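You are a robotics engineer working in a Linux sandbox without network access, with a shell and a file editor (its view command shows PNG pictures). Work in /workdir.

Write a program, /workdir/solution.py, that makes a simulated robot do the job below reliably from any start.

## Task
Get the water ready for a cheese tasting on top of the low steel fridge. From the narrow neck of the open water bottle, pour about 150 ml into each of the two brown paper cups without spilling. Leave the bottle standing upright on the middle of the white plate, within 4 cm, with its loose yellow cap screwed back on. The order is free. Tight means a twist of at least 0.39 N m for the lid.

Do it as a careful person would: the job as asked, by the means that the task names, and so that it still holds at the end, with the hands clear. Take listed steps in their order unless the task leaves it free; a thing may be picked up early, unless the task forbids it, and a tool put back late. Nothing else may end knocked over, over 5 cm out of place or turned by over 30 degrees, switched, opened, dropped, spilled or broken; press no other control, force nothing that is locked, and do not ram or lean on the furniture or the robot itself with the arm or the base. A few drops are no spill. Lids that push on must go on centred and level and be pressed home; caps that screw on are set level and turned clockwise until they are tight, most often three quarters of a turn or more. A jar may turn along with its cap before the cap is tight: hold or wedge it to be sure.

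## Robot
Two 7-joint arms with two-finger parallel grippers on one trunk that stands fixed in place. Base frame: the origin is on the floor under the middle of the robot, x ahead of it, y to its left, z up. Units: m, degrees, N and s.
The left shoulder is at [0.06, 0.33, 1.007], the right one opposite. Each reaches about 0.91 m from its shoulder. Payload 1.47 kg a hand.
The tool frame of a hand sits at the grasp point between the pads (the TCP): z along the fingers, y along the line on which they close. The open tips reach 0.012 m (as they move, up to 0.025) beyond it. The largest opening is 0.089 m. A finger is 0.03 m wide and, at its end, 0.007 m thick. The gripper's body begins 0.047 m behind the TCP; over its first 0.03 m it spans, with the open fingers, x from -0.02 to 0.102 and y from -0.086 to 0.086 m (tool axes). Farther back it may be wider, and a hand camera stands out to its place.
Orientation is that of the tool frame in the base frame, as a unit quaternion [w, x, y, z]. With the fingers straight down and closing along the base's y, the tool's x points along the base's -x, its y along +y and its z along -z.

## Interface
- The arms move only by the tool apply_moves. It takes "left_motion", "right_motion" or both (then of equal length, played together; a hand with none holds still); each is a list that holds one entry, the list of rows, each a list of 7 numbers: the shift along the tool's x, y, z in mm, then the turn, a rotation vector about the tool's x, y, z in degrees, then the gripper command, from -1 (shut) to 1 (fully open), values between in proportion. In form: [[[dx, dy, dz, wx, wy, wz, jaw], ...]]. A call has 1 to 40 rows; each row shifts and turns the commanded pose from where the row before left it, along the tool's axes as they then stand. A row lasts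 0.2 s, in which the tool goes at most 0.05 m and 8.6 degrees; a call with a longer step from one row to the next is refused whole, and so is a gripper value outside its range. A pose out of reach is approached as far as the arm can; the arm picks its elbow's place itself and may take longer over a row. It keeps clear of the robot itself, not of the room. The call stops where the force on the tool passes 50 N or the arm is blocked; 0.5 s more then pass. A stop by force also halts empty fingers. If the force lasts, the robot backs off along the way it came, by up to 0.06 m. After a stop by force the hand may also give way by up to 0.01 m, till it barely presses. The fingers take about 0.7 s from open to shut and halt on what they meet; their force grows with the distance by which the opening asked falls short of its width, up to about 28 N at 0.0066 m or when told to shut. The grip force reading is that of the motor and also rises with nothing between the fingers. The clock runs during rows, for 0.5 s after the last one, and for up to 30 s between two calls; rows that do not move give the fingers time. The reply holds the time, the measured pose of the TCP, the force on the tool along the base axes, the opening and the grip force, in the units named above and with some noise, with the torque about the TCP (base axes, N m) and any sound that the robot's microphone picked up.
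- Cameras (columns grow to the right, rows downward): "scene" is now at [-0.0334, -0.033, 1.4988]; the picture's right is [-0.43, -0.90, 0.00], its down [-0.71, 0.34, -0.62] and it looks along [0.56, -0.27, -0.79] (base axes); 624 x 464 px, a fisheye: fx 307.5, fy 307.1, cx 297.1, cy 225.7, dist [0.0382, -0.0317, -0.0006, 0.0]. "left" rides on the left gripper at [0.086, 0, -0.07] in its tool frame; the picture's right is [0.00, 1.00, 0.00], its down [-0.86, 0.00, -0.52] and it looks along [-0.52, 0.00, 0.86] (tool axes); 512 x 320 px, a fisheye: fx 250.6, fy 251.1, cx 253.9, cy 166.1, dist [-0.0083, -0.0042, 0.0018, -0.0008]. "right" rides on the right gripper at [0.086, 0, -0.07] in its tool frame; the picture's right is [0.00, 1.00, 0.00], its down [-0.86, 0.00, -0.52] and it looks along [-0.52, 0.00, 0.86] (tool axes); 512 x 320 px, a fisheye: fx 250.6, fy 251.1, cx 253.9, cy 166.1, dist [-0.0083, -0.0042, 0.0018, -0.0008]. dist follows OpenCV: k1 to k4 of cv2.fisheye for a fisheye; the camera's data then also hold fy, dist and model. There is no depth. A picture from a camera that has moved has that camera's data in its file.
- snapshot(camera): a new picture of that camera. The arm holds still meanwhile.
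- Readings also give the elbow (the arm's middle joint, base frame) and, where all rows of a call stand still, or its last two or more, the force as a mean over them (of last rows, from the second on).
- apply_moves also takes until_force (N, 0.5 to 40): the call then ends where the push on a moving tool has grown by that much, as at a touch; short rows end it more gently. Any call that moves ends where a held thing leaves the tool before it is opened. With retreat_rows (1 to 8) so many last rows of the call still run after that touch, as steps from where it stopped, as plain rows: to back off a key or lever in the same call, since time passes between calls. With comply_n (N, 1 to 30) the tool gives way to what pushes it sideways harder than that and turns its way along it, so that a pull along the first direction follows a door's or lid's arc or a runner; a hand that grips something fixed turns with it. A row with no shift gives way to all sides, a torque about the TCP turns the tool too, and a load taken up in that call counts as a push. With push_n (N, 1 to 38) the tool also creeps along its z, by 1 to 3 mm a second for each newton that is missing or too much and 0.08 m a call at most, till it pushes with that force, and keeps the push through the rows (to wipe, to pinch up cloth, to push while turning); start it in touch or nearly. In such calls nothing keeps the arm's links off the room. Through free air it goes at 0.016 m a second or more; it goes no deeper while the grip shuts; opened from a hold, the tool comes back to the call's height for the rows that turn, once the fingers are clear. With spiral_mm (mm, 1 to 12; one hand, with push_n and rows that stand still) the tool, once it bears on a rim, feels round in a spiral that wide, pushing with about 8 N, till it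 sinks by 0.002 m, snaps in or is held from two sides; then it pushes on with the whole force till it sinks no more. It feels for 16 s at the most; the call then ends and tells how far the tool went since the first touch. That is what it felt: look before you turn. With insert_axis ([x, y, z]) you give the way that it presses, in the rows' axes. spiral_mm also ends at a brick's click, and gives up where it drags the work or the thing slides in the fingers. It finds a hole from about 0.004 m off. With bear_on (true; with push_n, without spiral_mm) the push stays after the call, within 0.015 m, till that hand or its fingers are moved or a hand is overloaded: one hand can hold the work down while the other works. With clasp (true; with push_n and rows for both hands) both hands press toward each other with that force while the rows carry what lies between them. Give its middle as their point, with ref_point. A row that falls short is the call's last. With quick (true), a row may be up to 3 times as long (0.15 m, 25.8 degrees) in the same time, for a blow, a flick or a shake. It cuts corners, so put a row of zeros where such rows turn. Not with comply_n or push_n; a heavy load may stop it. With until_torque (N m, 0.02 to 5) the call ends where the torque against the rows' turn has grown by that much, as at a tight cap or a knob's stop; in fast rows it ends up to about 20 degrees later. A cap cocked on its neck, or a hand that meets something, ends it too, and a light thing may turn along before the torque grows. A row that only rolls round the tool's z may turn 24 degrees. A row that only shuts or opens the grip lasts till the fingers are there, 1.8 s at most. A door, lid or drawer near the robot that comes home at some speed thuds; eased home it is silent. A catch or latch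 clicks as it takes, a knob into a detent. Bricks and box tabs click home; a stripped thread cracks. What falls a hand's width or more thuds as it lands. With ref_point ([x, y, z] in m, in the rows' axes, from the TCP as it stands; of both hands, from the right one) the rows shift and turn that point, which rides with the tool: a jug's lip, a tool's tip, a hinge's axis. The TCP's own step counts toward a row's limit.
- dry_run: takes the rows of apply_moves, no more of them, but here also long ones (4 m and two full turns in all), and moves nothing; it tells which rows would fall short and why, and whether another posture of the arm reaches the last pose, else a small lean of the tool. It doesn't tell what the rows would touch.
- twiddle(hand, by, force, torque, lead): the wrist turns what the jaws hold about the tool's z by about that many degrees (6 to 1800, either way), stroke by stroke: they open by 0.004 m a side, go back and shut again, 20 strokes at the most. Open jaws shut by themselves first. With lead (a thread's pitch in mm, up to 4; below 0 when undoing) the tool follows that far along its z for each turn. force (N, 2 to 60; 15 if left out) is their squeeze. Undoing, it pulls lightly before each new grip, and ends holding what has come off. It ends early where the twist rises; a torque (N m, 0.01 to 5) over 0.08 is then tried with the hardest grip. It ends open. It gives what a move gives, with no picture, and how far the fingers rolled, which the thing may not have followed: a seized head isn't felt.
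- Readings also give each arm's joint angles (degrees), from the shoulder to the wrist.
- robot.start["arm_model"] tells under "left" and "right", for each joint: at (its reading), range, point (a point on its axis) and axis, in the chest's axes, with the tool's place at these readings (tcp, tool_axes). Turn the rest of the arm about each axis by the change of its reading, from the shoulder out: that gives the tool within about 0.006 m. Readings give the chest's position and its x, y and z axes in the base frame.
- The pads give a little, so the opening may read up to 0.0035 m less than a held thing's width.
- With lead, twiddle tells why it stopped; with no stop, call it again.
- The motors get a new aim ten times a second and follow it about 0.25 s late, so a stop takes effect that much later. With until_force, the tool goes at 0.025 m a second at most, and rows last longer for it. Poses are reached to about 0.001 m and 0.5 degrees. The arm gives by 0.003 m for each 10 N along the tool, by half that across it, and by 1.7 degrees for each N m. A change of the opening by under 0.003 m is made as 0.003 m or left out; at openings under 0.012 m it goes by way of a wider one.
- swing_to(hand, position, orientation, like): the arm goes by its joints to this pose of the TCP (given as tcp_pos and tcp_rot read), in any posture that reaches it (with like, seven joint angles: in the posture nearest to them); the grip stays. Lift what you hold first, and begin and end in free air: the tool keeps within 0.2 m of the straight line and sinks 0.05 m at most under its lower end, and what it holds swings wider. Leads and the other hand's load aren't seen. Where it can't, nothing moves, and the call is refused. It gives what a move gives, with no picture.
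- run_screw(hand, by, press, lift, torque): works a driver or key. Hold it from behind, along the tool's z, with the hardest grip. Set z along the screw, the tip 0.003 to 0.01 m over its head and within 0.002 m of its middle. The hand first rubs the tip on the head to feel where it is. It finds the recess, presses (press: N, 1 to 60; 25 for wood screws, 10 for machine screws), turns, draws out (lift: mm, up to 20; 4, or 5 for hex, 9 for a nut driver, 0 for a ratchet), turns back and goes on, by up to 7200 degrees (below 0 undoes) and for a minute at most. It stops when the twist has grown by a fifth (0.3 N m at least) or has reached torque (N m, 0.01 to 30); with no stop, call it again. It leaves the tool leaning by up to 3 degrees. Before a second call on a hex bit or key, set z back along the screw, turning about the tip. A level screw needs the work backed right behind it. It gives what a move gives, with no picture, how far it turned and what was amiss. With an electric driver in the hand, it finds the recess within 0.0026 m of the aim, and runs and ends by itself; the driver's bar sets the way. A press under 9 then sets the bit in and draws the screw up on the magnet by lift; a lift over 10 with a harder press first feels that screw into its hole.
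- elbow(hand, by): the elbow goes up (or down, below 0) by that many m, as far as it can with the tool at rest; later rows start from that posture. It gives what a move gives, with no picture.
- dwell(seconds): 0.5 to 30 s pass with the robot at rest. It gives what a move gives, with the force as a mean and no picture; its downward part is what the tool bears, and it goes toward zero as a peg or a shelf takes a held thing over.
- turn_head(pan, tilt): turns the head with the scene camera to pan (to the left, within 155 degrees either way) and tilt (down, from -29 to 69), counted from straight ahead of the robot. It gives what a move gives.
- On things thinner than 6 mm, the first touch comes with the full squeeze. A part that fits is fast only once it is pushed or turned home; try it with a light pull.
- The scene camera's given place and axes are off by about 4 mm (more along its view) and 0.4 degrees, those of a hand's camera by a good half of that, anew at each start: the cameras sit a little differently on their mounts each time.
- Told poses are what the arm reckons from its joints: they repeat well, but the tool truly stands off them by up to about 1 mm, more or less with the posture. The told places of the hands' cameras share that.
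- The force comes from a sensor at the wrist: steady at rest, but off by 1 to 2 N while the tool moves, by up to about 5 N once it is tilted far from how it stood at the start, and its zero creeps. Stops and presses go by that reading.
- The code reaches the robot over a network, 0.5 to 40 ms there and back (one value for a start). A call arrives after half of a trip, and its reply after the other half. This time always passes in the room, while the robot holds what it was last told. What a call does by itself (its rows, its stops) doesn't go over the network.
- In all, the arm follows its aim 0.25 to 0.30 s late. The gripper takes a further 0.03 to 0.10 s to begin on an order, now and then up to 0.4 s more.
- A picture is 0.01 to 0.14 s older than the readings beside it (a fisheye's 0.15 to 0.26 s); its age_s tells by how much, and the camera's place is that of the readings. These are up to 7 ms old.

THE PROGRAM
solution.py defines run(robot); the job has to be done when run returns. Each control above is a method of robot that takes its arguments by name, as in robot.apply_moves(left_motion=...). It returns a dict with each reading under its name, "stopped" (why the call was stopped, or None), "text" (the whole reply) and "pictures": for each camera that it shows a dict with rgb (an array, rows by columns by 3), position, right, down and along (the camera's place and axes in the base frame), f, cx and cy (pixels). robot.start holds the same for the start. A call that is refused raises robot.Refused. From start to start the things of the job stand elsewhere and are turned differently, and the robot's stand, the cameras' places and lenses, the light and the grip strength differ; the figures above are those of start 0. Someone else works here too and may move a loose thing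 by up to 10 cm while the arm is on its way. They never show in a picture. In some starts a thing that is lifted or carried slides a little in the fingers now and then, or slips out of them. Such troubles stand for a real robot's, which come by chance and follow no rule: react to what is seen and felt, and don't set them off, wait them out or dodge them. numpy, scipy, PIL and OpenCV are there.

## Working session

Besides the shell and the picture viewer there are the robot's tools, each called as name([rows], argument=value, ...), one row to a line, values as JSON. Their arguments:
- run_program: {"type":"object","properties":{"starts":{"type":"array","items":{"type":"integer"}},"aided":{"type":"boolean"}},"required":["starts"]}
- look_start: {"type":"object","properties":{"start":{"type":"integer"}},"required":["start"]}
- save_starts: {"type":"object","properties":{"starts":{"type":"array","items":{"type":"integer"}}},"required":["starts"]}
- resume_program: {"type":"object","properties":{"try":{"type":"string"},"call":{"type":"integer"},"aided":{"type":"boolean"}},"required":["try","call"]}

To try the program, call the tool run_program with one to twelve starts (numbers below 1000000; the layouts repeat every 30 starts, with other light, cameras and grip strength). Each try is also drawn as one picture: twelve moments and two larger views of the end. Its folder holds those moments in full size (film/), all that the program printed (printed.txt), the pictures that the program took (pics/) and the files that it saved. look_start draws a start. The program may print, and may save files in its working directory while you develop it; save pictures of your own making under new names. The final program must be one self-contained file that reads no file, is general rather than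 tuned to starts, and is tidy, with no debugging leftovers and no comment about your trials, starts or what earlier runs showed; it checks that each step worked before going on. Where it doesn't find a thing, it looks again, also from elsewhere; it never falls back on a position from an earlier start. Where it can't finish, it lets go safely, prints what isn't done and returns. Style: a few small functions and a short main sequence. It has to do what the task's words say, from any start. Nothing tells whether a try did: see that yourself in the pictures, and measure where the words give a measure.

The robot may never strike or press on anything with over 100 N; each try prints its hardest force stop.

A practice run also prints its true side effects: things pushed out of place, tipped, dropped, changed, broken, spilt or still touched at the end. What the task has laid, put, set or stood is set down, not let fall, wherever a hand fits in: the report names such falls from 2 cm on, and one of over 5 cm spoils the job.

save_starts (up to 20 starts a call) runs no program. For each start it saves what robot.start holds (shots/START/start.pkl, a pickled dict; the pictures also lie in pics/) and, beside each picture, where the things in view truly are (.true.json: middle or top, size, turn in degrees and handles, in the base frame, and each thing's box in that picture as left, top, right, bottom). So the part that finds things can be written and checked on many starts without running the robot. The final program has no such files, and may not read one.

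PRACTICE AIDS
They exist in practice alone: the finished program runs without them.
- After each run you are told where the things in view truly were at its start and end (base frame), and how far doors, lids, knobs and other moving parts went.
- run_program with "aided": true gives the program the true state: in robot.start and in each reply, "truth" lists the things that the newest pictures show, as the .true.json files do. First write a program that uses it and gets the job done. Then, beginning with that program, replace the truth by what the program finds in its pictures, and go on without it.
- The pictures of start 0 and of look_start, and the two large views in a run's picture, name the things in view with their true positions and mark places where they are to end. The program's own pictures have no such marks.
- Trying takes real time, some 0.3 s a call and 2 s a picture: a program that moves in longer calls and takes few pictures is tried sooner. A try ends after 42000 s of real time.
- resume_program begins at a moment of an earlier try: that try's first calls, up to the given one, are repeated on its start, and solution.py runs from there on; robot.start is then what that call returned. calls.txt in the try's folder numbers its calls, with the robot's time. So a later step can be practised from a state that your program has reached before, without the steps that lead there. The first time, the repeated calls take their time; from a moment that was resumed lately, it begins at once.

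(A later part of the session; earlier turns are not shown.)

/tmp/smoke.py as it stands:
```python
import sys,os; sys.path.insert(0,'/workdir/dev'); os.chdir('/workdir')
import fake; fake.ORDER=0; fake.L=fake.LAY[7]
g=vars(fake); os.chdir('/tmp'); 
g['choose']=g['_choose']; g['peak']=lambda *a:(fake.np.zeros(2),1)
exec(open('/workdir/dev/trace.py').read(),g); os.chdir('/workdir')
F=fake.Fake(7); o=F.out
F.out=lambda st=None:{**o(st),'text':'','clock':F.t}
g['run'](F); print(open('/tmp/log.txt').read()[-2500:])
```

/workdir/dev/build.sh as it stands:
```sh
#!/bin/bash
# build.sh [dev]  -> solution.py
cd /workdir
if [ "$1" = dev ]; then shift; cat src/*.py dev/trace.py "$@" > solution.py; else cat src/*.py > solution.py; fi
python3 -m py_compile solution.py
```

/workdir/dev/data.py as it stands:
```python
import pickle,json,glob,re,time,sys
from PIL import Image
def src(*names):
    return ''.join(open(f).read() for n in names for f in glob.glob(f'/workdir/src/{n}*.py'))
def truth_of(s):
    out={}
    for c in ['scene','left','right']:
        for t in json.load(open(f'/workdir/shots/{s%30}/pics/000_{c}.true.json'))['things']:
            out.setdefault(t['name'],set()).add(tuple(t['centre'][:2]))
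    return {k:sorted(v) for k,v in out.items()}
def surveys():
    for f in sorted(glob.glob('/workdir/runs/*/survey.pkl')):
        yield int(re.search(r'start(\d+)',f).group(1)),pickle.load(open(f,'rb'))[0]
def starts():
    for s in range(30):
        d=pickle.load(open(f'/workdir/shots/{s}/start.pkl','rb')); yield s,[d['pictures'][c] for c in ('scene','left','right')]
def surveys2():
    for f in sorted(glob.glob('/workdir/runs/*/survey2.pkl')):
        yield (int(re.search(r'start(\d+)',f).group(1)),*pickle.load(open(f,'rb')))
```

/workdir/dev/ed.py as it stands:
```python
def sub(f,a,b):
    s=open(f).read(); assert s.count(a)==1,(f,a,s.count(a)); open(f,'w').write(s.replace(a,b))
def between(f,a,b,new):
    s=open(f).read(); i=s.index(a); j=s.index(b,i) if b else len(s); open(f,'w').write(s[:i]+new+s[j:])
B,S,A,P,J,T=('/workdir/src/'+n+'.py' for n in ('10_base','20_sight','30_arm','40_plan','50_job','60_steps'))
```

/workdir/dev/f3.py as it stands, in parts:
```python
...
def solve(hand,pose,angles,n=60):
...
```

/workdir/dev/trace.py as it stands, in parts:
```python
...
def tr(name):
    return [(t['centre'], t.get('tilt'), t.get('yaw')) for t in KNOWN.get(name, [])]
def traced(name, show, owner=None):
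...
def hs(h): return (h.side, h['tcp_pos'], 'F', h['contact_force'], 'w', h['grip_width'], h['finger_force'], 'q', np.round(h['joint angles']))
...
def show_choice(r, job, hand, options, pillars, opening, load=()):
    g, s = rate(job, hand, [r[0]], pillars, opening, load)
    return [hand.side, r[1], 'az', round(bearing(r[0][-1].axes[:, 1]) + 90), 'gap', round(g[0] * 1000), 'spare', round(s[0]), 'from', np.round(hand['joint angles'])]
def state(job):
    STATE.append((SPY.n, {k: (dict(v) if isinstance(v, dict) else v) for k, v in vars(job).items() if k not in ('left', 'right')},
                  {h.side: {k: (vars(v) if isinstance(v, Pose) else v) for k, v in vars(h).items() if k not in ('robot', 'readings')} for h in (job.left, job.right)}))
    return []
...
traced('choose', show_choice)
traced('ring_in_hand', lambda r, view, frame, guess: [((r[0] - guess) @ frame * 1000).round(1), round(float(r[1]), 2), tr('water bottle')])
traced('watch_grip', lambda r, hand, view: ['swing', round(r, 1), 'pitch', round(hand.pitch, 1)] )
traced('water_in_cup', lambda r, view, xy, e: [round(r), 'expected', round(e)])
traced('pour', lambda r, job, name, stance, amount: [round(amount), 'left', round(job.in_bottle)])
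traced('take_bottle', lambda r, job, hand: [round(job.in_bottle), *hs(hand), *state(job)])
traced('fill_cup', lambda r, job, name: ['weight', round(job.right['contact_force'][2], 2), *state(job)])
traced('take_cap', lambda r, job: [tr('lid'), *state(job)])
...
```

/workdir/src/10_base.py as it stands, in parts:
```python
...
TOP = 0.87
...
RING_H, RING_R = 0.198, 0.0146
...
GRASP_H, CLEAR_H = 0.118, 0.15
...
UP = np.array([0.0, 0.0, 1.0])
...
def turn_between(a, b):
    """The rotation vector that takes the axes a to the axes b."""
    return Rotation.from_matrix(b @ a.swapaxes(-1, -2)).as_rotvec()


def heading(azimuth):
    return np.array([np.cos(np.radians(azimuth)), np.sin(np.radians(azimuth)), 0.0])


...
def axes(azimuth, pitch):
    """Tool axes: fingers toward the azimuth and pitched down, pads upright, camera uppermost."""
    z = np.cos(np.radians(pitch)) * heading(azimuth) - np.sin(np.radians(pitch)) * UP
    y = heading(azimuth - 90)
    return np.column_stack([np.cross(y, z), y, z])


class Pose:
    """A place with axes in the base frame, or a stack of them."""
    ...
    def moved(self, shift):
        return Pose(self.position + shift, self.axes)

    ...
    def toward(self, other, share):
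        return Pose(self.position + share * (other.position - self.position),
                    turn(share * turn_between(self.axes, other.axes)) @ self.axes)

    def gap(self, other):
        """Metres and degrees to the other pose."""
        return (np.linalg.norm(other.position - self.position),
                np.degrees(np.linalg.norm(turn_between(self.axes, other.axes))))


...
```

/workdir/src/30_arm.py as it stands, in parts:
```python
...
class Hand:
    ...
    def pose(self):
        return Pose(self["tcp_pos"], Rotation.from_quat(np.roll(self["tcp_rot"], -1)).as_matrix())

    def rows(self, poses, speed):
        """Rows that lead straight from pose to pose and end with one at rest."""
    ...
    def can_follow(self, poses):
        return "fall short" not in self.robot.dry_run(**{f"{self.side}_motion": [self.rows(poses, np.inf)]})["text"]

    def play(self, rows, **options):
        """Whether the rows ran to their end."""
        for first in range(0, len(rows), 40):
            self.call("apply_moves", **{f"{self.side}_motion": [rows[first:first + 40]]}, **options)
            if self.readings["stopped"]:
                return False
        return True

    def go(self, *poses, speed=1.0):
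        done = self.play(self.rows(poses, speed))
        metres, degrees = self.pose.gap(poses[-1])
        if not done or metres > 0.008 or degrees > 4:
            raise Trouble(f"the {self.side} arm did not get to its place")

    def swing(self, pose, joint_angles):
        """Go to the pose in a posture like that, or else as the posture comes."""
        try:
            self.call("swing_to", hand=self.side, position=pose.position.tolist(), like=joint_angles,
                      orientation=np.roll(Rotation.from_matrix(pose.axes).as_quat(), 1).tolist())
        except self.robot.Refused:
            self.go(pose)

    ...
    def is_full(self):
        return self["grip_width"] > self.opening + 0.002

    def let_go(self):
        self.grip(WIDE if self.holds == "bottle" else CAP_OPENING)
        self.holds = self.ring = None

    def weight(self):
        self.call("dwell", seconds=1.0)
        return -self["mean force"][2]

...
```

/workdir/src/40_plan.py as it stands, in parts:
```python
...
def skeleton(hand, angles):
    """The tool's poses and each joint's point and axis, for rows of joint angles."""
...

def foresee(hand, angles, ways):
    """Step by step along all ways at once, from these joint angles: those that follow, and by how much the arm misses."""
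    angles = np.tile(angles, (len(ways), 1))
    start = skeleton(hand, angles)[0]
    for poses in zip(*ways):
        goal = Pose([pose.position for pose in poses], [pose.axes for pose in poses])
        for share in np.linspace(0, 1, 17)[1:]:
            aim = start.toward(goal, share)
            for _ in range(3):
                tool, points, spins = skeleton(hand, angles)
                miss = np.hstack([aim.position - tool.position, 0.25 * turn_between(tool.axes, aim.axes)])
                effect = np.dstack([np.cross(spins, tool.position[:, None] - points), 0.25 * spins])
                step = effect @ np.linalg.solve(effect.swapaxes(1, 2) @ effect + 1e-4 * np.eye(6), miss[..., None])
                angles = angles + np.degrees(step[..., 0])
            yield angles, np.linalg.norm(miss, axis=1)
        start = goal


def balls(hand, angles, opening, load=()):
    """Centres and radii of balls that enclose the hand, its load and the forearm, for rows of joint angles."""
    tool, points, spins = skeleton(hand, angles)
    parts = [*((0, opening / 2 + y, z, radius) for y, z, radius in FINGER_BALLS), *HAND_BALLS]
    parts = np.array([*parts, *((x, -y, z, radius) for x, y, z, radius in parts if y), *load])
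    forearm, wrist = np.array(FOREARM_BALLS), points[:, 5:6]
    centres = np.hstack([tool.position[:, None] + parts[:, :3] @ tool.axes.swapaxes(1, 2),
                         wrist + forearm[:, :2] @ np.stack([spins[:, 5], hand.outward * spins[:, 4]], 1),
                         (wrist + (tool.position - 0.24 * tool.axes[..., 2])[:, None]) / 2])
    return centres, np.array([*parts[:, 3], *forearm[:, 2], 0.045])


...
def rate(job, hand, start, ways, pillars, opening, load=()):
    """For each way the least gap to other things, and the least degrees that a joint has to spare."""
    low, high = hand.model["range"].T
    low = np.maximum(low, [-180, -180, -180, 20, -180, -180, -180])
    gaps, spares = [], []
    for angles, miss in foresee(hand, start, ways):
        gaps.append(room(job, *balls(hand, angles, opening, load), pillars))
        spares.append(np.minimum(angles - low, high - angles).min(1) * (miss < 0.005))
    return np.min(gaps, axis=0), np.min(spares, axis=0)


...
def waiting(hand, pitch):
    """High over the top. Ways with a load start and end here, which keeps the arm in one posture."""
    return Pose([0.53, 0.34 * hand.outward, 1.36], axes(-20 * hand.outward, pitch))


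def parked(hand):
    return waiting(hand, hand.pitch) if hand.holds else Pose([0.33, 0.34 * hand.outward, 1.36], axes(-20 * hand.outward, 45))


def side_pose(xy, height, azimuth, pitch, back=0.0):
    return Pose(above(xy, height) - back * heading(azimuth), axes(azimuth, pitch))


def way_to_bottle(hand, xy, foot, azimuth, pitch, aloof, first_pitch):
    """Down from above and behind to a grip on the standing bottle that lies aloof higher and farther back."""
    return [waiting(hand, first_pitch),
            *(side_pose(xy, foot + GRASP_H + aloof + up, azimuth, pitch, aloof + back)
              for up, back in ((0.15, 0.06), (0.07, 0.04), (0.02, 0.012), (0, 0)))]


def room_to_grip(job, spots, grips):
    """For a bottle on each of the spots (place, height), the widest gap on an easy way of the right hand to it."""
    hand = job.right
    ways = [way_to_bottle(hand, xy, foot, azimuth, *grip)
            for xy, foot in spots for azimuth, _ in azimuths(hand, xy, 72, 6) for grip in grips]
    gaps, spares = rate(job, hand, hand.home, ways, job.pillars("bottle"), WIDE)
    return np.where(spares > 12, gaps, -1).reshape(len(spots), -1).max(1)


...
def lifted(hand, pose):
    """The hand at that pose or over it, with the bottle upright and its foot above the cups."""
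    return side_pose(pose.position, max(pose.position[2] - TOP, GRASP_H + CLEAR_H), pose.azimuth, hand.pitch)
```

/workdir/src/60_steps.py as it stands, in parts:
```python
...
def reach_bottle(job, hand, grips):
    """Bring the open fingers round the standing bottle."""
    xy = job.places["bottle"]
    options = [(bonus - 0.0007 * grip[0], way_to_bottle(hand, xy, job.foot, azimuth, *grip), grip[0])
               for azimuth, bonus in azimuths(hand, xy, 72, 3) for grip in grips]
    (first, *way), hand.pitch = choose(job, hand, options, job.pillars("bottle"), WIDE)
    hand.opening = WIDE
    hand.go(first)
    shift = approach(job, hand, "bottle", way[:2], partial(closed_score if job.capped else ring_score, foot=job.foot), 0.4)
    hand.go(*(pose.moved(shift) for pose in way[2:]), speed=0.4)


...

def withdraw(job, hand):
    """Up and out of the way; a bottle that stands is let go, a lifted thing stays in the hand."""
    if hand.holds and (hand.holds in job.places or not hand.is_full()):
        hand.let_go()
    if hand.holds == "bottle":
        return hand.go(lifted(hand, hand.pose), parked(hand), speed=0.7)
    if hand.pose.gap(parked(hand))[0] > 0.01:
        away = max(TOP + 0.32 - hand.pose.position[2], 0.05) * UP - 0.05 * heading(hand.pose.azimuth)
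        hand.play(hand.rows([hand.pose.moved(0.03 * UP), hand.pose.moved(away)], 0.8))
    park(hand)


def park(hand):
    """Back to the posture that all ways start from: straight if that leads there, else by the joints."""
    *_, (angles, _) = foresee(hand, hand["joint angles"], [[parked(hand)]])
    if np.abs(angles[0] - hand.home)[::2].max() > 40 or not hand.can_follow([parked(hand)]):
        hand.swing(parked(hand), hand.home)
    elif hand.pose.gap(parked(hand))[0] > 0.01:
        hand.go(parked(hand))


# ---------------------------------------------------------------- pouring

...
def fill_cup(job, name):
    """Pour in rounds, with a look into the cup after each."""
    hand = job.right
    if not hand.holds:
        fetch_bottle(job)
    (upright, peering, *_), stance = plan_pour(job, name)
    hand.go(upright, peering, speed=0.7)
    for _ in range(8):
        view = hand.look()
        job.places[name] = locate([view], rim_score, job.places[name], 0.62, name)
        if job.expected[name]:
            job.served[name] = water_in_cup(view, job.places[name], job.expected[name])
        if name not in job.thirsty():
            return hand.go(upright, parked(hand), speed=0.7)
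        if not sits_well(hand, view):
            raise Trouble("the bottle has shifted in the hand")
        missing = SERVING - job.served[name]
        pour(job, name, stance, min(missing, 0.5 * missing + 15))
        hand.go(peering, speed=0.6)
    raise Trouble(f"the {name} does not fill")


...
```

```bash
cd /workdir && cp -r src /tmp/srcD && python3 - <<'EOF'
import sys; sys.path.insert(0,'dev')
from ed import *
between(P,'def way_to_bottle','def room_to_grip','''def way_to_bottle(hand, xy, foot, azimuth, pitch, aloof, first_pitch):
    """Down from above and behind to a grip on the standing bottle that lies aloof higher and farther back, and up again."""
    steps = (0.15, 0.06), (0.07, 0.04), (0.02, 0.012), (0, 0), (CLEAR_H - foot, 0)
    poses = [side_pose(xy, foot + GRASP_H + aloof + up, azimuth, pitch, aloof + back) for up, back in steps]
    return [waiting(hand, first_pitch), *poses, waiting(hand, first_pitch)]


''')
sub(T,'''for pose in way[2:]), speed=0.4)''','''for pose in way[2:4]), speed=0.4)''')
between(T,'def withdraw','# ---------------------------------------------------------------- pouring','''def withdraw(job, hand):
    """Up and out of the way; a bottle that stands is let go, a lifted thing stays in the hand."""
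    if hand.holds and (hand.holds in job.places or not hand.is_full()):
        hand.let_go()
    if hand.holds == "bottle":
        hand.play(hand.rows([lifted(hand, hand.pose)], 0.7))
    elif hand.pose.gap(parked(hand))[0] > 0.01:
        away = max(TOP + 0.32 - hand.pose.position[2], 0.05) * UP - 0.05 * heading(hand.pose.azimuth)
        hand.play(hand.rows([hand.pose.moved(0.03 * UP), hand.pose.moved(away)], 0.8))
    park(hand)


def park(hand):
    """Back to the posture that all ways start from: straight if that leads there, else by the joints."""
    *_, (angles, _) = foresee(hand, hand["joint angles"], [[parked(hand)]])
    if np.abs(angles[0] - hand.home)[:3:2].max() > (100 if hand.holds else 40) or not hand.can_follow([parked(hand)]):
        hand.swing(parked(hand), hand.home)
    elif hand.pose.gap(parked(hand))[0] > 0.01:
        hand.go(parked(hand), speed=0.7 if hand.holds else 1)


''')
sub(T,'''            return hand.go(upright, parked(hand), speed=0.7)''','''            hand.go(upright, speed=0.7)
            return park(hand)''')
EOF
git -C /workdir status 2>/dev/null | head -1; grep -n "hand.home)\[" /tmp/srcD/60_steps.py
(python3 dev/fake.py 0 > /tmp/f0.txt 2>&1 & python3 dev/fake.py 1 > /tmp/f1.txt 2>&1; wait); cat /tmp/f0.txt /tmp/f1.txt | cut -c1-420
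```

```text
87:    if np.abs(angles[0] - hand.home)[::2].max() > 40 or not hand.can_follow([parked(hand)]):
0 reach17:31/39 pour[-11 -70]:32/28 pour[ 29 -85]:70/36 cap52:57/66 standplate:80/33 reach0:41/36 seat:19/49 rsw125 Done. 217s 2.3
1 reach10:49/34 pour[ 77 -85]:78/30 pour[ 46 -70]:56/31 cap62:14/65 standplate:58/44 rsw106 reach0:31/37 seat:19/48 rsw121 Done. 220s 2.4
2 Lreach10:61/30 Lstand[0.61 0.16]:74/30 reach10:41/50 pour[ 47 -85]:122/27 pour[ 46 -70]:39/36 cap52:35/66 stand[0.53 0.25]:85/50 rsw109 reach0:79/40 seat:19/47 lsw72 rsw128 Lreach10:49/30 Lstandplate:91/29 lsw91 Done. 287s 2.9
3 reach17:25/28 pour[ 74 -85]:71/32 pour[ 10 -70]:22/20 cap52:28/65 standplate:73/50 rsw90 reach0:38/46 seat:29/54 rsw120 Done. 215s 3.5
4 reach17:19/31 pour[ 81 -85]:98/31 pour[24 70]:28/51 cap52:33/66 standplate:67/54 rsw89 reach0:35/45 seat:26/54 rsw122 Done. 215s 3.3
5 reach17:46/31 pour[ 61 -85]:108/30 pour[ 29 -85]:36/36 cap52:36/66 standplate:102/32 reach0:44/31 seat:31/62 Done. 219s 2.4
6 reach17:22/38 pour[ 44 -85]:110/27 pour[27 70]:74/50 cap52:56/63 standplate:94/52 ['reach', 'bottle'] FAIL gap -1.000 spare -2 Starting afresh: there is no free way for the right arm. rsw177 cap52:34/32 cap52:34/32 reach0:31/45 seat:27/56 rsw122 Done. 257s 2.3
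7 reach17:47/34 pour[ 42 -85]:97/31 pour[ 43 -85]:35/32 cap52:35/63 standplate:74/18 reach0:44/21 seat:19/48 Done. 223s 2.5
8 reach17:17/52 pour[ 36 -85]:107/26 pour[ 36 -85]:31/50 cap52:60/65 standplate:110/33 reach0:30/34 seat:19/48 Done. 220s 2.8
9 reach10:74/42 pour[ 61 -85]:102/31 pour[ 42 -85]:47/35 cap52:58/65 standplate:113/32 reach0:44/30 seat:19/49 Done. 226s 2.7
10 reach10:29/23 pour[ 72 -85]:93/33 pour[ 27 -70]:21/42 cap52:64/66 standplate:47/49 rsw109 reach0:34/30 seat:18/51 Done. 218s 2.1
11 Lreach10:31/39 Lstandplate:113/28 reach10:55/48 pour[ 64 -85]:101/31 pour[ 43 -85]:93/29 cap52:58/65 standplate:62/50 rsw105 reach0:44/46 seat:28/52 rsw121 Done. 250s 2.0
12 Lreach10:56/31 Lstandplate:113/32 reach10:31/38 pour[109 -85]:85/28 pour[-3 85]:41/26 cap52:85/64 standplate:37/41 reach0:30/32 seat:18/43 rsw128 Done. 251s 2.0
13 reach10:30/39 pour[ 54 -85]:50/48 pour[ 37 -70]:29/48 cap52:43/67 standplate:56/51 rsw102 reach0:44/50 seat:26/63 rsw119 Done. 216s 2.4
14 reach10:51/41 pour[ 68 -85]:80/32 pour[30 70]:30/36 cap52:106/65 standplate:65/46 rsw109 reach0:44/35 seat:18/44 Done. 218s 2.3
15 reach10:23/33 pour[ 72 -85]:102/21 pour[ 12 -70]:59/49 cap52:34/47 standplate:51/45 rsw98 reach0:31/41 seat:19/48 rsw120 Done. 218s 2.3
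16 reach10:25/29 pour[ 81 -85]:96/33 pour[ 23 -70]:39/41 cap52:51/64 standplate:61/47 rsw103 reach0:33/38 seat:27/58 rsw130 Done. 215s 2.0
17 Lreach10:19/31 Lstandplate:51/29 lsw118 reach10:47/31 pour[ 99 -85]:93/34 pour[ 50 -85]:38/38 cap52:99/62 standplate:16/22 reach0:44/26 seat:19/54 Done. 260s 1.9
18 reach17:20/37 pour[39 85]:46/26 pour[-7 85]:28/33 cap52:40/65 standplate:67/47 rsw86 reach0:44/32 seat:19/47 Done. 219s 1.8
19 reach10:43/32 pour[ 66 -85]:98/31 pour[ 7 85]:54/43 cap52:69/64 standplate:33/49 rsw105 reach0:44/31 seat:31/62 Done. 223s 1.8
20 reach10:31/18 pour[ 75 -85]:80/33 pour[ 38 -70]:70/35 cap52:27/44 standplate:29/45 rsw112 reach0:26/31 seat:28/64 rsw132 Done. 216s 2.3
21 reach10:33/54 pour[ 56 -85]:57/32 pour[ 40 -85]:62/37 rsw119 cap52:36/66 standplate:59/50 rsw106 reach0:41/44 seat:27/55 rsw122 Done. 220s 2.3
22 Lreach10:56/32 Lstandplate:113/21 reach10:52/44 pour[ 87 -85]:93/33 pour[ 36 -85]:36/38 cap52:78/60 standplate:57/29 rsw106 reach0:37/38 seat:18/38 rsw127 Done. 251s 2.0
23 reach10:89/35 pour[ 80 -85]:101/30 pour[ 56 -85]:53/47 cap42:31/40 standplate:46/26 rsw104 reach0:44/30 seat:30/59 Done. 229s 2.4
24 reach10:59/36 pour[ 45 -85]:93/28 pour[-16  85]:33/27 cap52:37/63 standplate:31/49 rsw103 reach0:44/30 seat:30/61 Done. 225s 2.0
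25 reach10:85/35 pour[ 77 -85]:93/31 pour[  6 -85]:16/30 cap52:29/62 standplate:50/52 rsw103 reach0:41/45 seat:28/57 rsw124 Done. 222s 1.9
26 reach10:30/27 pour[ 84 -85]:95/25 pour[-10  85]:31/20 cap52:64/64 standplate:58/45 (dry) rsw106 reach0:44/39 seat:31/57 Done. 223s 2.1
27 reach10:87/30 pour[19 85]:42/31 rsw83 pour[-9 70]:36/40 cap52:92/66 standplate:52/46 rsw98 reach0:32/42 seat:28/57 rsw119 Done. 216s 2.3
28 reach17:28/30 pour[ 56 -85]:97/34 pour[ 29 -85]:89/34 cap52:69/64 standplate:65/50 rsw92 reach0:37/35 seat:19/42 rsw130 Done. 216s 1.9
29 reach10:21/41 pour[ 62 -85]:25/29 pour[ 15 -70]:54/51 cap52:78/65 standplate:53/40 rsw96 reach0:44/31 seat:19/48 Done. 224s 2.6
0 reach17:31/39 pour[ 29 -85]:69/36 pour[-11 -70]:31/28 cap52:57/66 standplate:81/31 reach0:40/36 seat:19/49 rsw125 Done. 216s 2.4
1 reach10:49/34 pour[ 46 -70]:55/31 pour[ 77 -85]:75/31 cap62:14/65 standplate:58/44 rsw106 reach0:31/37 seat:19/48 rsw121 Done. 219s 2.4
2 Lreach10:61/30 Lstand[0.61 0.16]:74/30 reach10:41/50 pour[ 46 -70]:40/39 pour[ 47 -85]:122/27 cap52:35/66 stand[0.53 0.25]:85/50 rsw108 reach0:79/40 seat:19/47 lsw72 rsw128 Lreach10:49/30 Lstandplate:91/29 lsw91 Done. 286s 4.1
3 reach17:25/28 pour[ 10 -70]:22/21 pour[ 74 -85]:68/31 cap52:28/65 standplate:69/51 rsw90 reach0:38/46 seat:29/54 rsw120 Done. 216s 2.7
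4 reach17:19/31 pour[24 70]:28/51 rsw123 pour[ 81 -85]:97/31 cap52:33/66 standplate:67/54 rsw89 reach0:35/45 seat:26/54 rsw122 Done. 215s 2.5
5 reach17:46/31 pour[ 29 -85]:38/36 pour[ 61 -85]:108/30 cap52:36/66 standplate:102/33 reach0:44/31 seat:31/62 Done. 219s 2.0
6 reach17:22/38 pour[27 70]:77/48 pour[ 44 -85]:110/27 cap52:56/63 standplate:95/52 ['reach', 'bottle'] FAIL gap -1.000 spare -2 Starting afresh: there is no free way for the right arm. rsw177 cap52:34/32 cap52:34/32 reach0:31/45 seat:27/56 rsw122 Done. 257s 2.0
7 reach17:47/34 pour[ 43 -85]:35/32 pour[ 42 -85]:96/31 cap52:35/63 standplate:73/18 reach0:44/21 seat:19/48 Done. 223s 2.8
8 reach17:17/52 pour[ 36 -85]:33/52 pour[ 36 -85]:106/26 cap52:60/65 standplate:115/33 reach0:31/37 seat:19/48 rsw123 Done. 220s 3.2
9 reach10:74/42 pour[ 42 -85]:47/34 pour[ 61 -85]:102/31 cap52:58/65 standplate:113/32 reach0:44/30 seat:19/49 Done. 226s 2.0
10 reach10:29/23 pour[ 22 -70]:25/41 pour[42 85]:39/26 cap52:64/66 standplate:46/47 rsw112 reach0:34/30 seat:18/51 Done. 216s 2.1
11 Lreach10:31/39 Lstandplate:113/28 reach10:55/48 pour[ 58 -85]:44/38 pour[ 64 -85]:100/30 cap52:58/65 standplate:62/50 rsw105 reach0:44/46 seat:28/52 rsw121 Done. 250s 2.1
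12 Lreach10:56/31 Lstandplate:113/32 reach10:31/38 pour[-8 85]:44/26 pour[109 -85]:86/28 cap52:85/64 standplate:34/42 reach0:40/31 seat:18/43 rsw131 Done. 250s 2.2
13 reach10:30/39 pour[ 37 -70]:29/49 pour[ 54 -85]:48/48 cap52:43/67 standplate:56/51 rsw102 reach0:44/50 seat:26/63 rsw119 Done. 215s 3.1
14 reach10:51/41 pour[30 70]:33/43 pour[ 68 -85]:78/32 cap52:106/65 standplate:64/47 rsw108 reach0:44/35 seat:18/44 Done. 217s 2.1
15 reach10:23/33 pour[ 12 -70]:63/49 pour[ 77 -85]:97/23 cap52:34/47 standplate:51/46 rsw98 reach0:31/41 seat:19/48 rsw120 Done. 217s 2.4
16 reach10:25/29 pour[ 23 -70]:39/41 pour[ 81 -85]:96/30 cap52:51/64 standplate:61/47 rsw103 reach0:33/38 seat:27/58 rsw130 Done. 215s 1.9
17 Lreach10:19/31 Lstandplate:51/29 lsw118 reach10:47/31 pour[ 50 -85]:38/38 pour[ 94 -85]:92/30 cap52:99/62 standplate:16/22 reach0:44/26 seat:19/54 Done. 259s 1.9
18 reach17:20/37 pour[-7 85]:29/34 pour[39 85]:43/26 cap52:40/65 standplate:68/47 rsw86 reach0:44/32 seat:19/47 Done. 219s 1.9
19 reach10:43/32 pour[ 7 85]:50/47 pour[ 66 -85]:97/32 cap52:69/64 standplate:33/49 rsw105 reach0:44/31 seat:31/62 Done. 223s 1.9
20 reach10:31/18 pour[ 48 -85]:56/26 pour[ 75 -85]:79/33 cap52:27/44 standplate:29/46 rsw110 reach0:26/31 seat:28/64 rsw132 Done. 218s 2.3
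21 reach10:33/54 pour[ 30 -85]:47/29 rsw146 pour[ 51 -85]:58/31 cap52:36/66 standplate:59/50 rsw106 reach0:41/44 seat:27/55 rsw122 Done. 220s 2.3
22 Lreach10:56/32 Lstandplate:113/21 reach10:52/44 pour[ 36 -85]:37/38 pour[ 87 -85]:92/33 cap52:78/60 standplate:54/47 rsw111 reach0:37/38 seat:18/38 rsw127 Done. 251s 1.8
23 reach10:89/35 pour[ 56 -85]:49/47 pour[ 80 -85]:100/30 cap42:31/40 standplate:47/26 rsw104 reach0:44/30 seat:30/59 Done. 229s 2.5
24 reach10:59/36 pour[-16  85]:34/27 pour[ 45 -85]:92/28 cap52:37/63 standplate:31/49 rsw102 reach0:44/30 seat:30/61 Done. 225s 2.0
25 reach10:85/35 pour[  6 -85]:16/30 pour[ 77 -85]:93/32 cap52:29/62 standplate:50/52 rsw103 reach0:41/45 seat:28/57 rsw124 Done. 222s 1.9
26 reach10:30/27 pour[15 85]:19/32 pour[ 84 -85]:94/19 cap52:64/64 standplate:52/44 reach0:44/31 seat:29/61 Done. 223s 2.1
27 reach10:87/30 pour[-9 85]:41/40 pour[ 49 -85]:92/34 cap52:92/66 standplate:57/47 rsw98 reach0:32/42 seat:28/57 rsw119 Done. 219s 2.5
28 reach17:28/30 pour[ 29 -85]:92/34 pour[ 56 -85]:96/34 cap52:69/64 standplate:64/50 rsw92 reach0:37/35 seat:19/42 rsw130 Done. 216s 2.0
29 reach10:21/41 pour[ 15 -70]:49/51 pour[ 62 -85]:23/29 cap52:78/65 standplate:53/39 rsw96 reach0:44/31 seat:19/48 Done. 223s 2.4
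```

```bash
cd /workdir && python3 - <<'EOF'
import sys; sys.path.insert(0,'dev')
from ed import *
between(P,'def foresee','def balls','''def foresee(hand, angles, ways):
    """Step by step along all ways at once: the joint angles that follow, and how nimble the arm is there (0 if it misses)."""
    angles = np.tile(angles, (len(ways), 1))
    start = skeleton(hand, angles)[0]
    for poses in zip(*ways):
        goal = Pose([pose.position for pose in poses], [pose.axes for pose in poses])
        for share in np.linspace(0, 1, 17)[1:]:
            aim = start.toward(goal, share)
            for _ in range(3):
                tool, points, spins = skeleton(hand, angles)
                miss = np.hstack([aim.position - tool.position, 0.25 * turn_between(tool.axes, aim.axes)])
                effect = np.dstack([np.cross(spins, tool.position[:, None] - points), 0.25 * spins])
                mobility = effect.swapaxes(1, 2) @ effect + 1e-4 * np.eye(6)
                angles = angles + np.degrees(effect @ np.linalg.solve(mobility, miss[..., None]))[..., 0]
            yield angles, np.linalg.eigvalsh(mobility)[:, 0] ** 0.5 * (np.linalg.norm(miss, axis=1) < 0.005)
        start = goal


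''')
sub(P,'''    """For each way the least gap to other things, and the least degrees that a joint has to spare."""''','''    """For each way the least gap to other things, and the least degrees to spare before a limit or a singular posture."""''')
sub(P,'''    for angles, miss in foresee(hand, start, ways):''','''    for angles, nimble in foresee(hand, start, ways):''')
sub(P,'''np.minimum(angles - low, high - angles).min(1) * (miss < 0.005))''','''np.column_stack([angles - low, high - angles, 750 * nimble]).min(1))''')
sub(T,'''    if np.abs(angles[0] - hand.home)[:3:2].max() > (100 if hand.holds else 40) or not hand.can_follow([parked(hand)]):''','''    if np.abs(angles[0] - hand.home)[::2].max() > (100 if hand.holds else 40) or not hand.can_follow([parked(hand)]):''')
sub(T,'''            hand.go(upright, speed=0.7)
            return park(hand)''','''            return hand.go(upright, parked(hand), speed=0.7)''')
EOF
(python3 dev/fake.py 0 > /tmp/f0.txt 2>&1 & python3 dev/fake.py 1 > /tmp/f1.txt 2>&1; wait); cat /tmp/f0.txt | cut -c1-420; grep -E 'FAIL|afresh|!|pour.*rsw.*cap' /tmp/f1.txt | cut -c1-420
```

```text
0 reach17:28/32 pour[  4 -85]:32/23 pour[ 54 -85]:37/35 cap52:57/47 standplate:128/36 reach0:33/32 seat:19/49 rsw126 Done. 217s 2.4
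1 reach10:53/28 pour[ 82 -85]:73/31 pour[ 46 -70]:54/31 cap62:14/56 standplate:57/20 rsw106 reach0:31/31 seat:19/46 rsw121 Done. 219s 2.5
2 Lreach10:61/30 Lstand[0.61 0.16]:74/30 reach17:39/23 pour[ 62 -85]:105/36 pour[ 56 -85]:25/32 cap52:35/51 stand[0.53 0.19]:31/31 reach0:59/29 seat:19/49 lsw85 rsw129 Lreach10:63/30 Lstandplate:91/29 lsw91 Done. 285s 2.7
3 reach17:25/28 pour[ 74 -85]:71/31 pour[ 10 -70]:22/14 cap52:28/53 standplate:65/20 reach0:44/30 seat:31/61 Done. 220s 2.7
4 reach17:19/31 pour[ 81 -85]:98/31 pour[ 14 -70]:29/27 cap52:33/48 standplate:120/32 reach0:32/25 seat:28/58 rsw126 Done. 217s 2.1
5 reach17:46/31 pour[ 61 -85]:108/30 pour[ 44 -70]:48/31 cap52:36/47 standplate:96/36 reach0:35/28 seat:19/57 rsw126 Done. 212s 2.1
6 reach17:22/55 pour[ 64 -85]:99/30 pour[102 -85]:26/31 cap52:56/39 standplate:56/29 reach0:41/26 seat:27/57 rsw129 Done. 219s 2.1
7 reach17:43/31 pour[ 67 -85]:97/34 pour[ 43 -85]:35/31 cap52:35/35 standplate:76/18 reach0:44/21 seat:19/48 Done. 221s 2.4
8 reach17:17/50 pour[ 66 -85]:97/30 pour[ 41 -85]:27/31 cap52:60/43 standplate:63/37 reach0:38/30 seat:19/48 rsw123 Done. 218s 2.4
9 reach10:107/30 pour[ 61 -85]:102/31 pour[ 57 -70]:58/36 cap52:58/45 standplate:101/27 reach0:44/32 seat:19/49 Done. 222s 2.0
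10 reach17:32/25 pour[ 67 -85]:97/32 pour[ 12 -70]:33/16 cap52:64/47 standplate:133/37 reach0:44/32 seat:29/62 Done. 218s 2.0
11 Lreach10:31/39 Lstandplate:113/28 reach10:55/31 pour[ 64 -85]:101/30 pour[ 63 -85]:26/31 cap52:58/43 standplate:68/37 reach0:33/29 seat:19/43 rsw120 Done. 249s 2.0
12 Lreach10:56/31 Lstandplate:113/32 reach10:31/23 pour[109 -85]:85/28 pour[ 42 -85]:29/30 cap52:85/37 standplate:34/22 reach0:33/30 seat:29/49 Done. 252s 2.3
13 reach17:27/22 pour[ 44 -85]:57/34 pour[ 37 -70]:27/40 cap52:43/53 standplate:133/31 reach0:44/32 seat:19/56 Done. 217s 2.4
14 reach10:54/25 pour[ 68 -85]:80/32 pour[40 70]:33/34 cap52:106/42 standplate:65/18 rsw109 reach0:44/30 seat:30/59 Done. 220s 2.1
15 reach17:40/38 pour[ 77 -85]:94/31 pour[ 47 -85]:31/38 cap52:25/37 standplate:76/21 reach0:44/32 seat:30/61 Done. 222s 2.4
16 reach17:27/25 pour[ 71 -85]:101/29 pour[ 53 -70]:35/37 cap52:51/40 standplate:127/34 reach0:44/35 seat:31/60 Done. 218s 2.0
17 Lreach10:19/31 Lstandplate:51/29 lsw118 reach17:41/24 pour[ 94 -85]:97/33 pour[ 45 -85]:47/32 cap52:99/32 standplate:82/19 reach0:44/26 seat:19/54 Done. 255s 2.0
18 reach17:17/28 pour[ 64 -85]:97/28 pour[-7 85]:28/32 cap52:40/44 standplate:114/29 reach0:44/21 seat:29/56 rsw124 Done. 217s 2.1
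19 reach10:43/27 pour[ 66 -85]:98/31 pour[ 57 -85]:52/37 cap52:69/33 standplate:96/30 reach0:44/32 seat:29/52 Done. 224s 1.8
20 reach10:31/18 pour[ 75 -85]:80/33 pour[ 48 -70]:76/33 cap52:27/44 standplate:29/18 rsw110 reach0:37/26 seat:28/60 rsw138 Done. 214s 2.7
21 reach17:27/29 pour[  6 -85]:93/24 pour[ 55 -70]:50/35 cap52:36/48 standplate:111/33 reach0:29/27 seat:29/60 rsw124 Done. 216s 2.2
22 Lreach10:56/32 Lstandplate:113/21 reach10:48/30 pour[ 87 -85]:93/32 pour[ 51 -85]:18/31 cap52:78/30 standplate:50/34 reach0:37/29 seat:29/50 rsw129 Done. 249s 2.0
23 reach17:43/31 pour[ 80 -85]:85/34 pour[ 61 -85]:60/35 cap42:31/38 standplate:72/25 reach0:44/31 seat:30/59 Done. 227s 2.3
24 reach17:52/31 pour[ 65 -85]:97/36 pour[ 34 -85]:81/30 cap52:37/43 standplate:75/35 reach0:34/32 seat:31/53 Done. 222s 1.9
25 reach10:28/30 pour[ 77 -85]:93/31 pour[41 55]:40/26 cap52:29/56 standplate:113/34 reach0:44/30 seat:29/53 Done. 220s 1.9
26 reach10:30/27 pour[ 84 -85]:95/25 pour[30 70]:73/30 cap52:64/38 standplate:55/19 (dry) rsw106 reach0:44/39 seat:31/57 Done. 219s 1.9
27 reach10:87/30 pour[ 49 -85]:93/34 pour[-9 85]:40/18 cap52:92/43 standplate:59/16 rsw98 reach0:44/30 seat:20/48 Done. 221s 2.0
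28 reach17:28/30 pour[ 56 -85]:97/34 pour[ 14 -70]:85/29 cap52:69/38 standplate:106/32 reach0:44/26 seat:18/42 rsw135 Done. 213s 2.3
29 reach17:28/28 pour[ 57 -85]:30/32 pour[ 40 -85]:31/28 cap52:78/39 standplate:106/27 reach0:44/30 seat:19/48 Done. 223s 2.3
```

```bash
cd /workdir && grep -c Done /tmp/f0.txt /tmp/f1.txt && python3 - <<'EOF'
import sys; sys.path.insert(0,'dev')
from ed import *
D='/workdir/dev/trace.py'
sub(D,"g, s = rate(job, hand, [r[0]], pillars, opening, load)","g, s = rate(job, hand, hand['joint angles'], [r[0]], pillars, opening, load)")
between(D,"traced('ring_in_hand'","traced('water_in_cup'","""def show_ring(r, hand, view, swing=0):
    ref = (RING_H - GRASP_H) * UP @ axes(0, hand.pitch) if hand.ring is None else hand.ring
    return [hand.side, 'first' if hand.ring is None else 'moved', ((r[0] - ref) @ axes(0, hand.pitch).T * 1000).round(1), 'q', round(float(r[1]), 2), 'swing', swing, 'w', hand['grip_width'], tr('water bottle')]
traced('ring_in_hand', show_ring)
traced('follow_swing', lambda r, hand, view: ['pitch', hand.pitch])
traced('room_to_grip', lambda r, job, spots, grips: [(r * 1000).round()])
traced('park', lambda r, hand: [hand.side, np.round(hand['joint angles'])])
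""")
sub(D,"traced('take_bottle', lambda r, job, hand: [round(job.in_bottle), *hs(hand), *state(job)])","traced('take_bottle', lambda r, job, hand: [round(job.in_bottle), 'WEIGHT ml', round(hand.weight() / 0.00981), *hs(hand), *state(job)])")
sub(D,"traced('fill_cup', lambda r, job, name: ['weight', round(job.right['contact_force'][2], 2), *state(job)])","traced('fill_cup', lambda r, job, name: ['WEIGHT ml', round(job.right.weight() / 0.00981), 'served', round(job.served[name]), *state(job)])")
EOF
python3 /tmp/smoke.py 2>&1 | tail -32 | cut -c1-220
```

```text
/tmp/f0.txt:30
/tmp/f1.txt:30
 48 gap 76 spare 18 from [  9. -34. -11. 119.  38.  30. -46.]
[62 164s] locate plate [0. 0.] 1.0 guess [0.535 0.416] []
[64 169s] apply_moves []
[64 169s] feel True right [np.float64(0.5349999989204712), np.float64(0.4159999952778918), np.float64(1.0033000001884713)] F [0.0, 0.0, 0.0] w 0.054000000000000006 0.0 q [-106.  -68.  147.   52.   19.   -6.   14.]
[65 169s] let_go right [np.float64(0.5349999989204712), np.float64(0.4159999952778918), np.float64(1.0033000001884713)] F [0.0, 0.0, 0.0] w 0.089 0.0 q [-106.  -68.  147.   52.   19.   -6.   14.] [] []
[68 176s] park right [  7. -51. -10. 107.   8.  81. -20.]
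[68 176s] stand_bottle []
[69 176s] choose right 0 az 20 gap 44 spare 21 from [  7. -51. -10. 107.   8.  81. -20.]
[71 182s] locate bottle [0. 0.] 1.0 guess [0.535 0.416] []
[72 184s] locate bottle [0. 0.] 1.0 guess [0.535 0.416] []
[74 186s] close_on right [np.float64(0.5334985753356465), np.float64(0.41019089301166156), np.float64(1.0004999999996498)] F [0.0, 0.0, 0.0] w 0.053000000000000005 0.0 q [  58.   61.   -8.   51.  137.   31. -134.]
[74 186s] ring_in_hand right first [0. 0. 0.] q 1.0 swing 0 w 0.053000000000000005 []
[74 186s] steady_bottle
[75 186s] choose left None az 10 gap 19 spare 48 from [ 21. -14. -23.  79.   9.  78. -22.]
[76 189s] locate neck [0. 0.] 1.0 guess [0.535 0.416] []
[76 189s] locate cap [0. 0.] 1.0 guess [0.4838 0.4067] []
[78 192s] apply_moves []
[78 192s] feel True left [np.float64(0.5298206256369455), np.float64(0.41506245808292813), np.float64(1.112404822097876)] F [0.0, 0.0, 0.0] w 0.029 0.1 q [  3. -27. -12. 134. -11.  34.   8.]
[78 192s] cap_height 5.0 []
[78 192s] cap_height 5.0 []
[79 193s] let_go left [np.float64(0.5298206256369455), np.float64(0.41506245808292813), np.float64(1.112404822097876)] F [0.0, 0.0, 0.0] w 0.054000000000000006 0.1 q [  3. -27. -12. 134. -11.  34.   8.] [] []
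[79 193s] seat_cap
[82 198s] twiddle []
[83 199s] cap_height 5.0 []
[83 199s] screw_cap [] []
[86 204s] park left [ 22. -53. -13. 107.  -3.  81. -11.]
[87 205s] let_go right [np.float64(0.5334985753356465), np.float64(0.41019089301166156), np.float64(1.0004999999996498)] F [0.0, 0.0, 0.0] w 0.089 0.0 q [  58.   61.   -8.   51.  137.   31. -134.] [] []
[90 211s] park right [  7. -51. -10. 107.   8.  81. -20.]
[96 221s] find_things {'first cup': ([0.536, -0.03], 2.0), 'second cup': ([0.612, -0.256], 2.0), 'plate': ([0.535, 0.416], 2.0), 'bottle': ([0.535, 0.416], 2.0)}
[96 221s] survey front 0.374 clutter 597
[96 221s] end real 19
```

```bash
cd /workdir && dev/build.sh dev && rm -rf /tmp/srcE && cp -r src /tmp/srcE && wc -l solution.py && df -h /workdir | tail -1
```

```text
1053 solution.py
/dev/vda        252G  2.2G   79G   3% /
```

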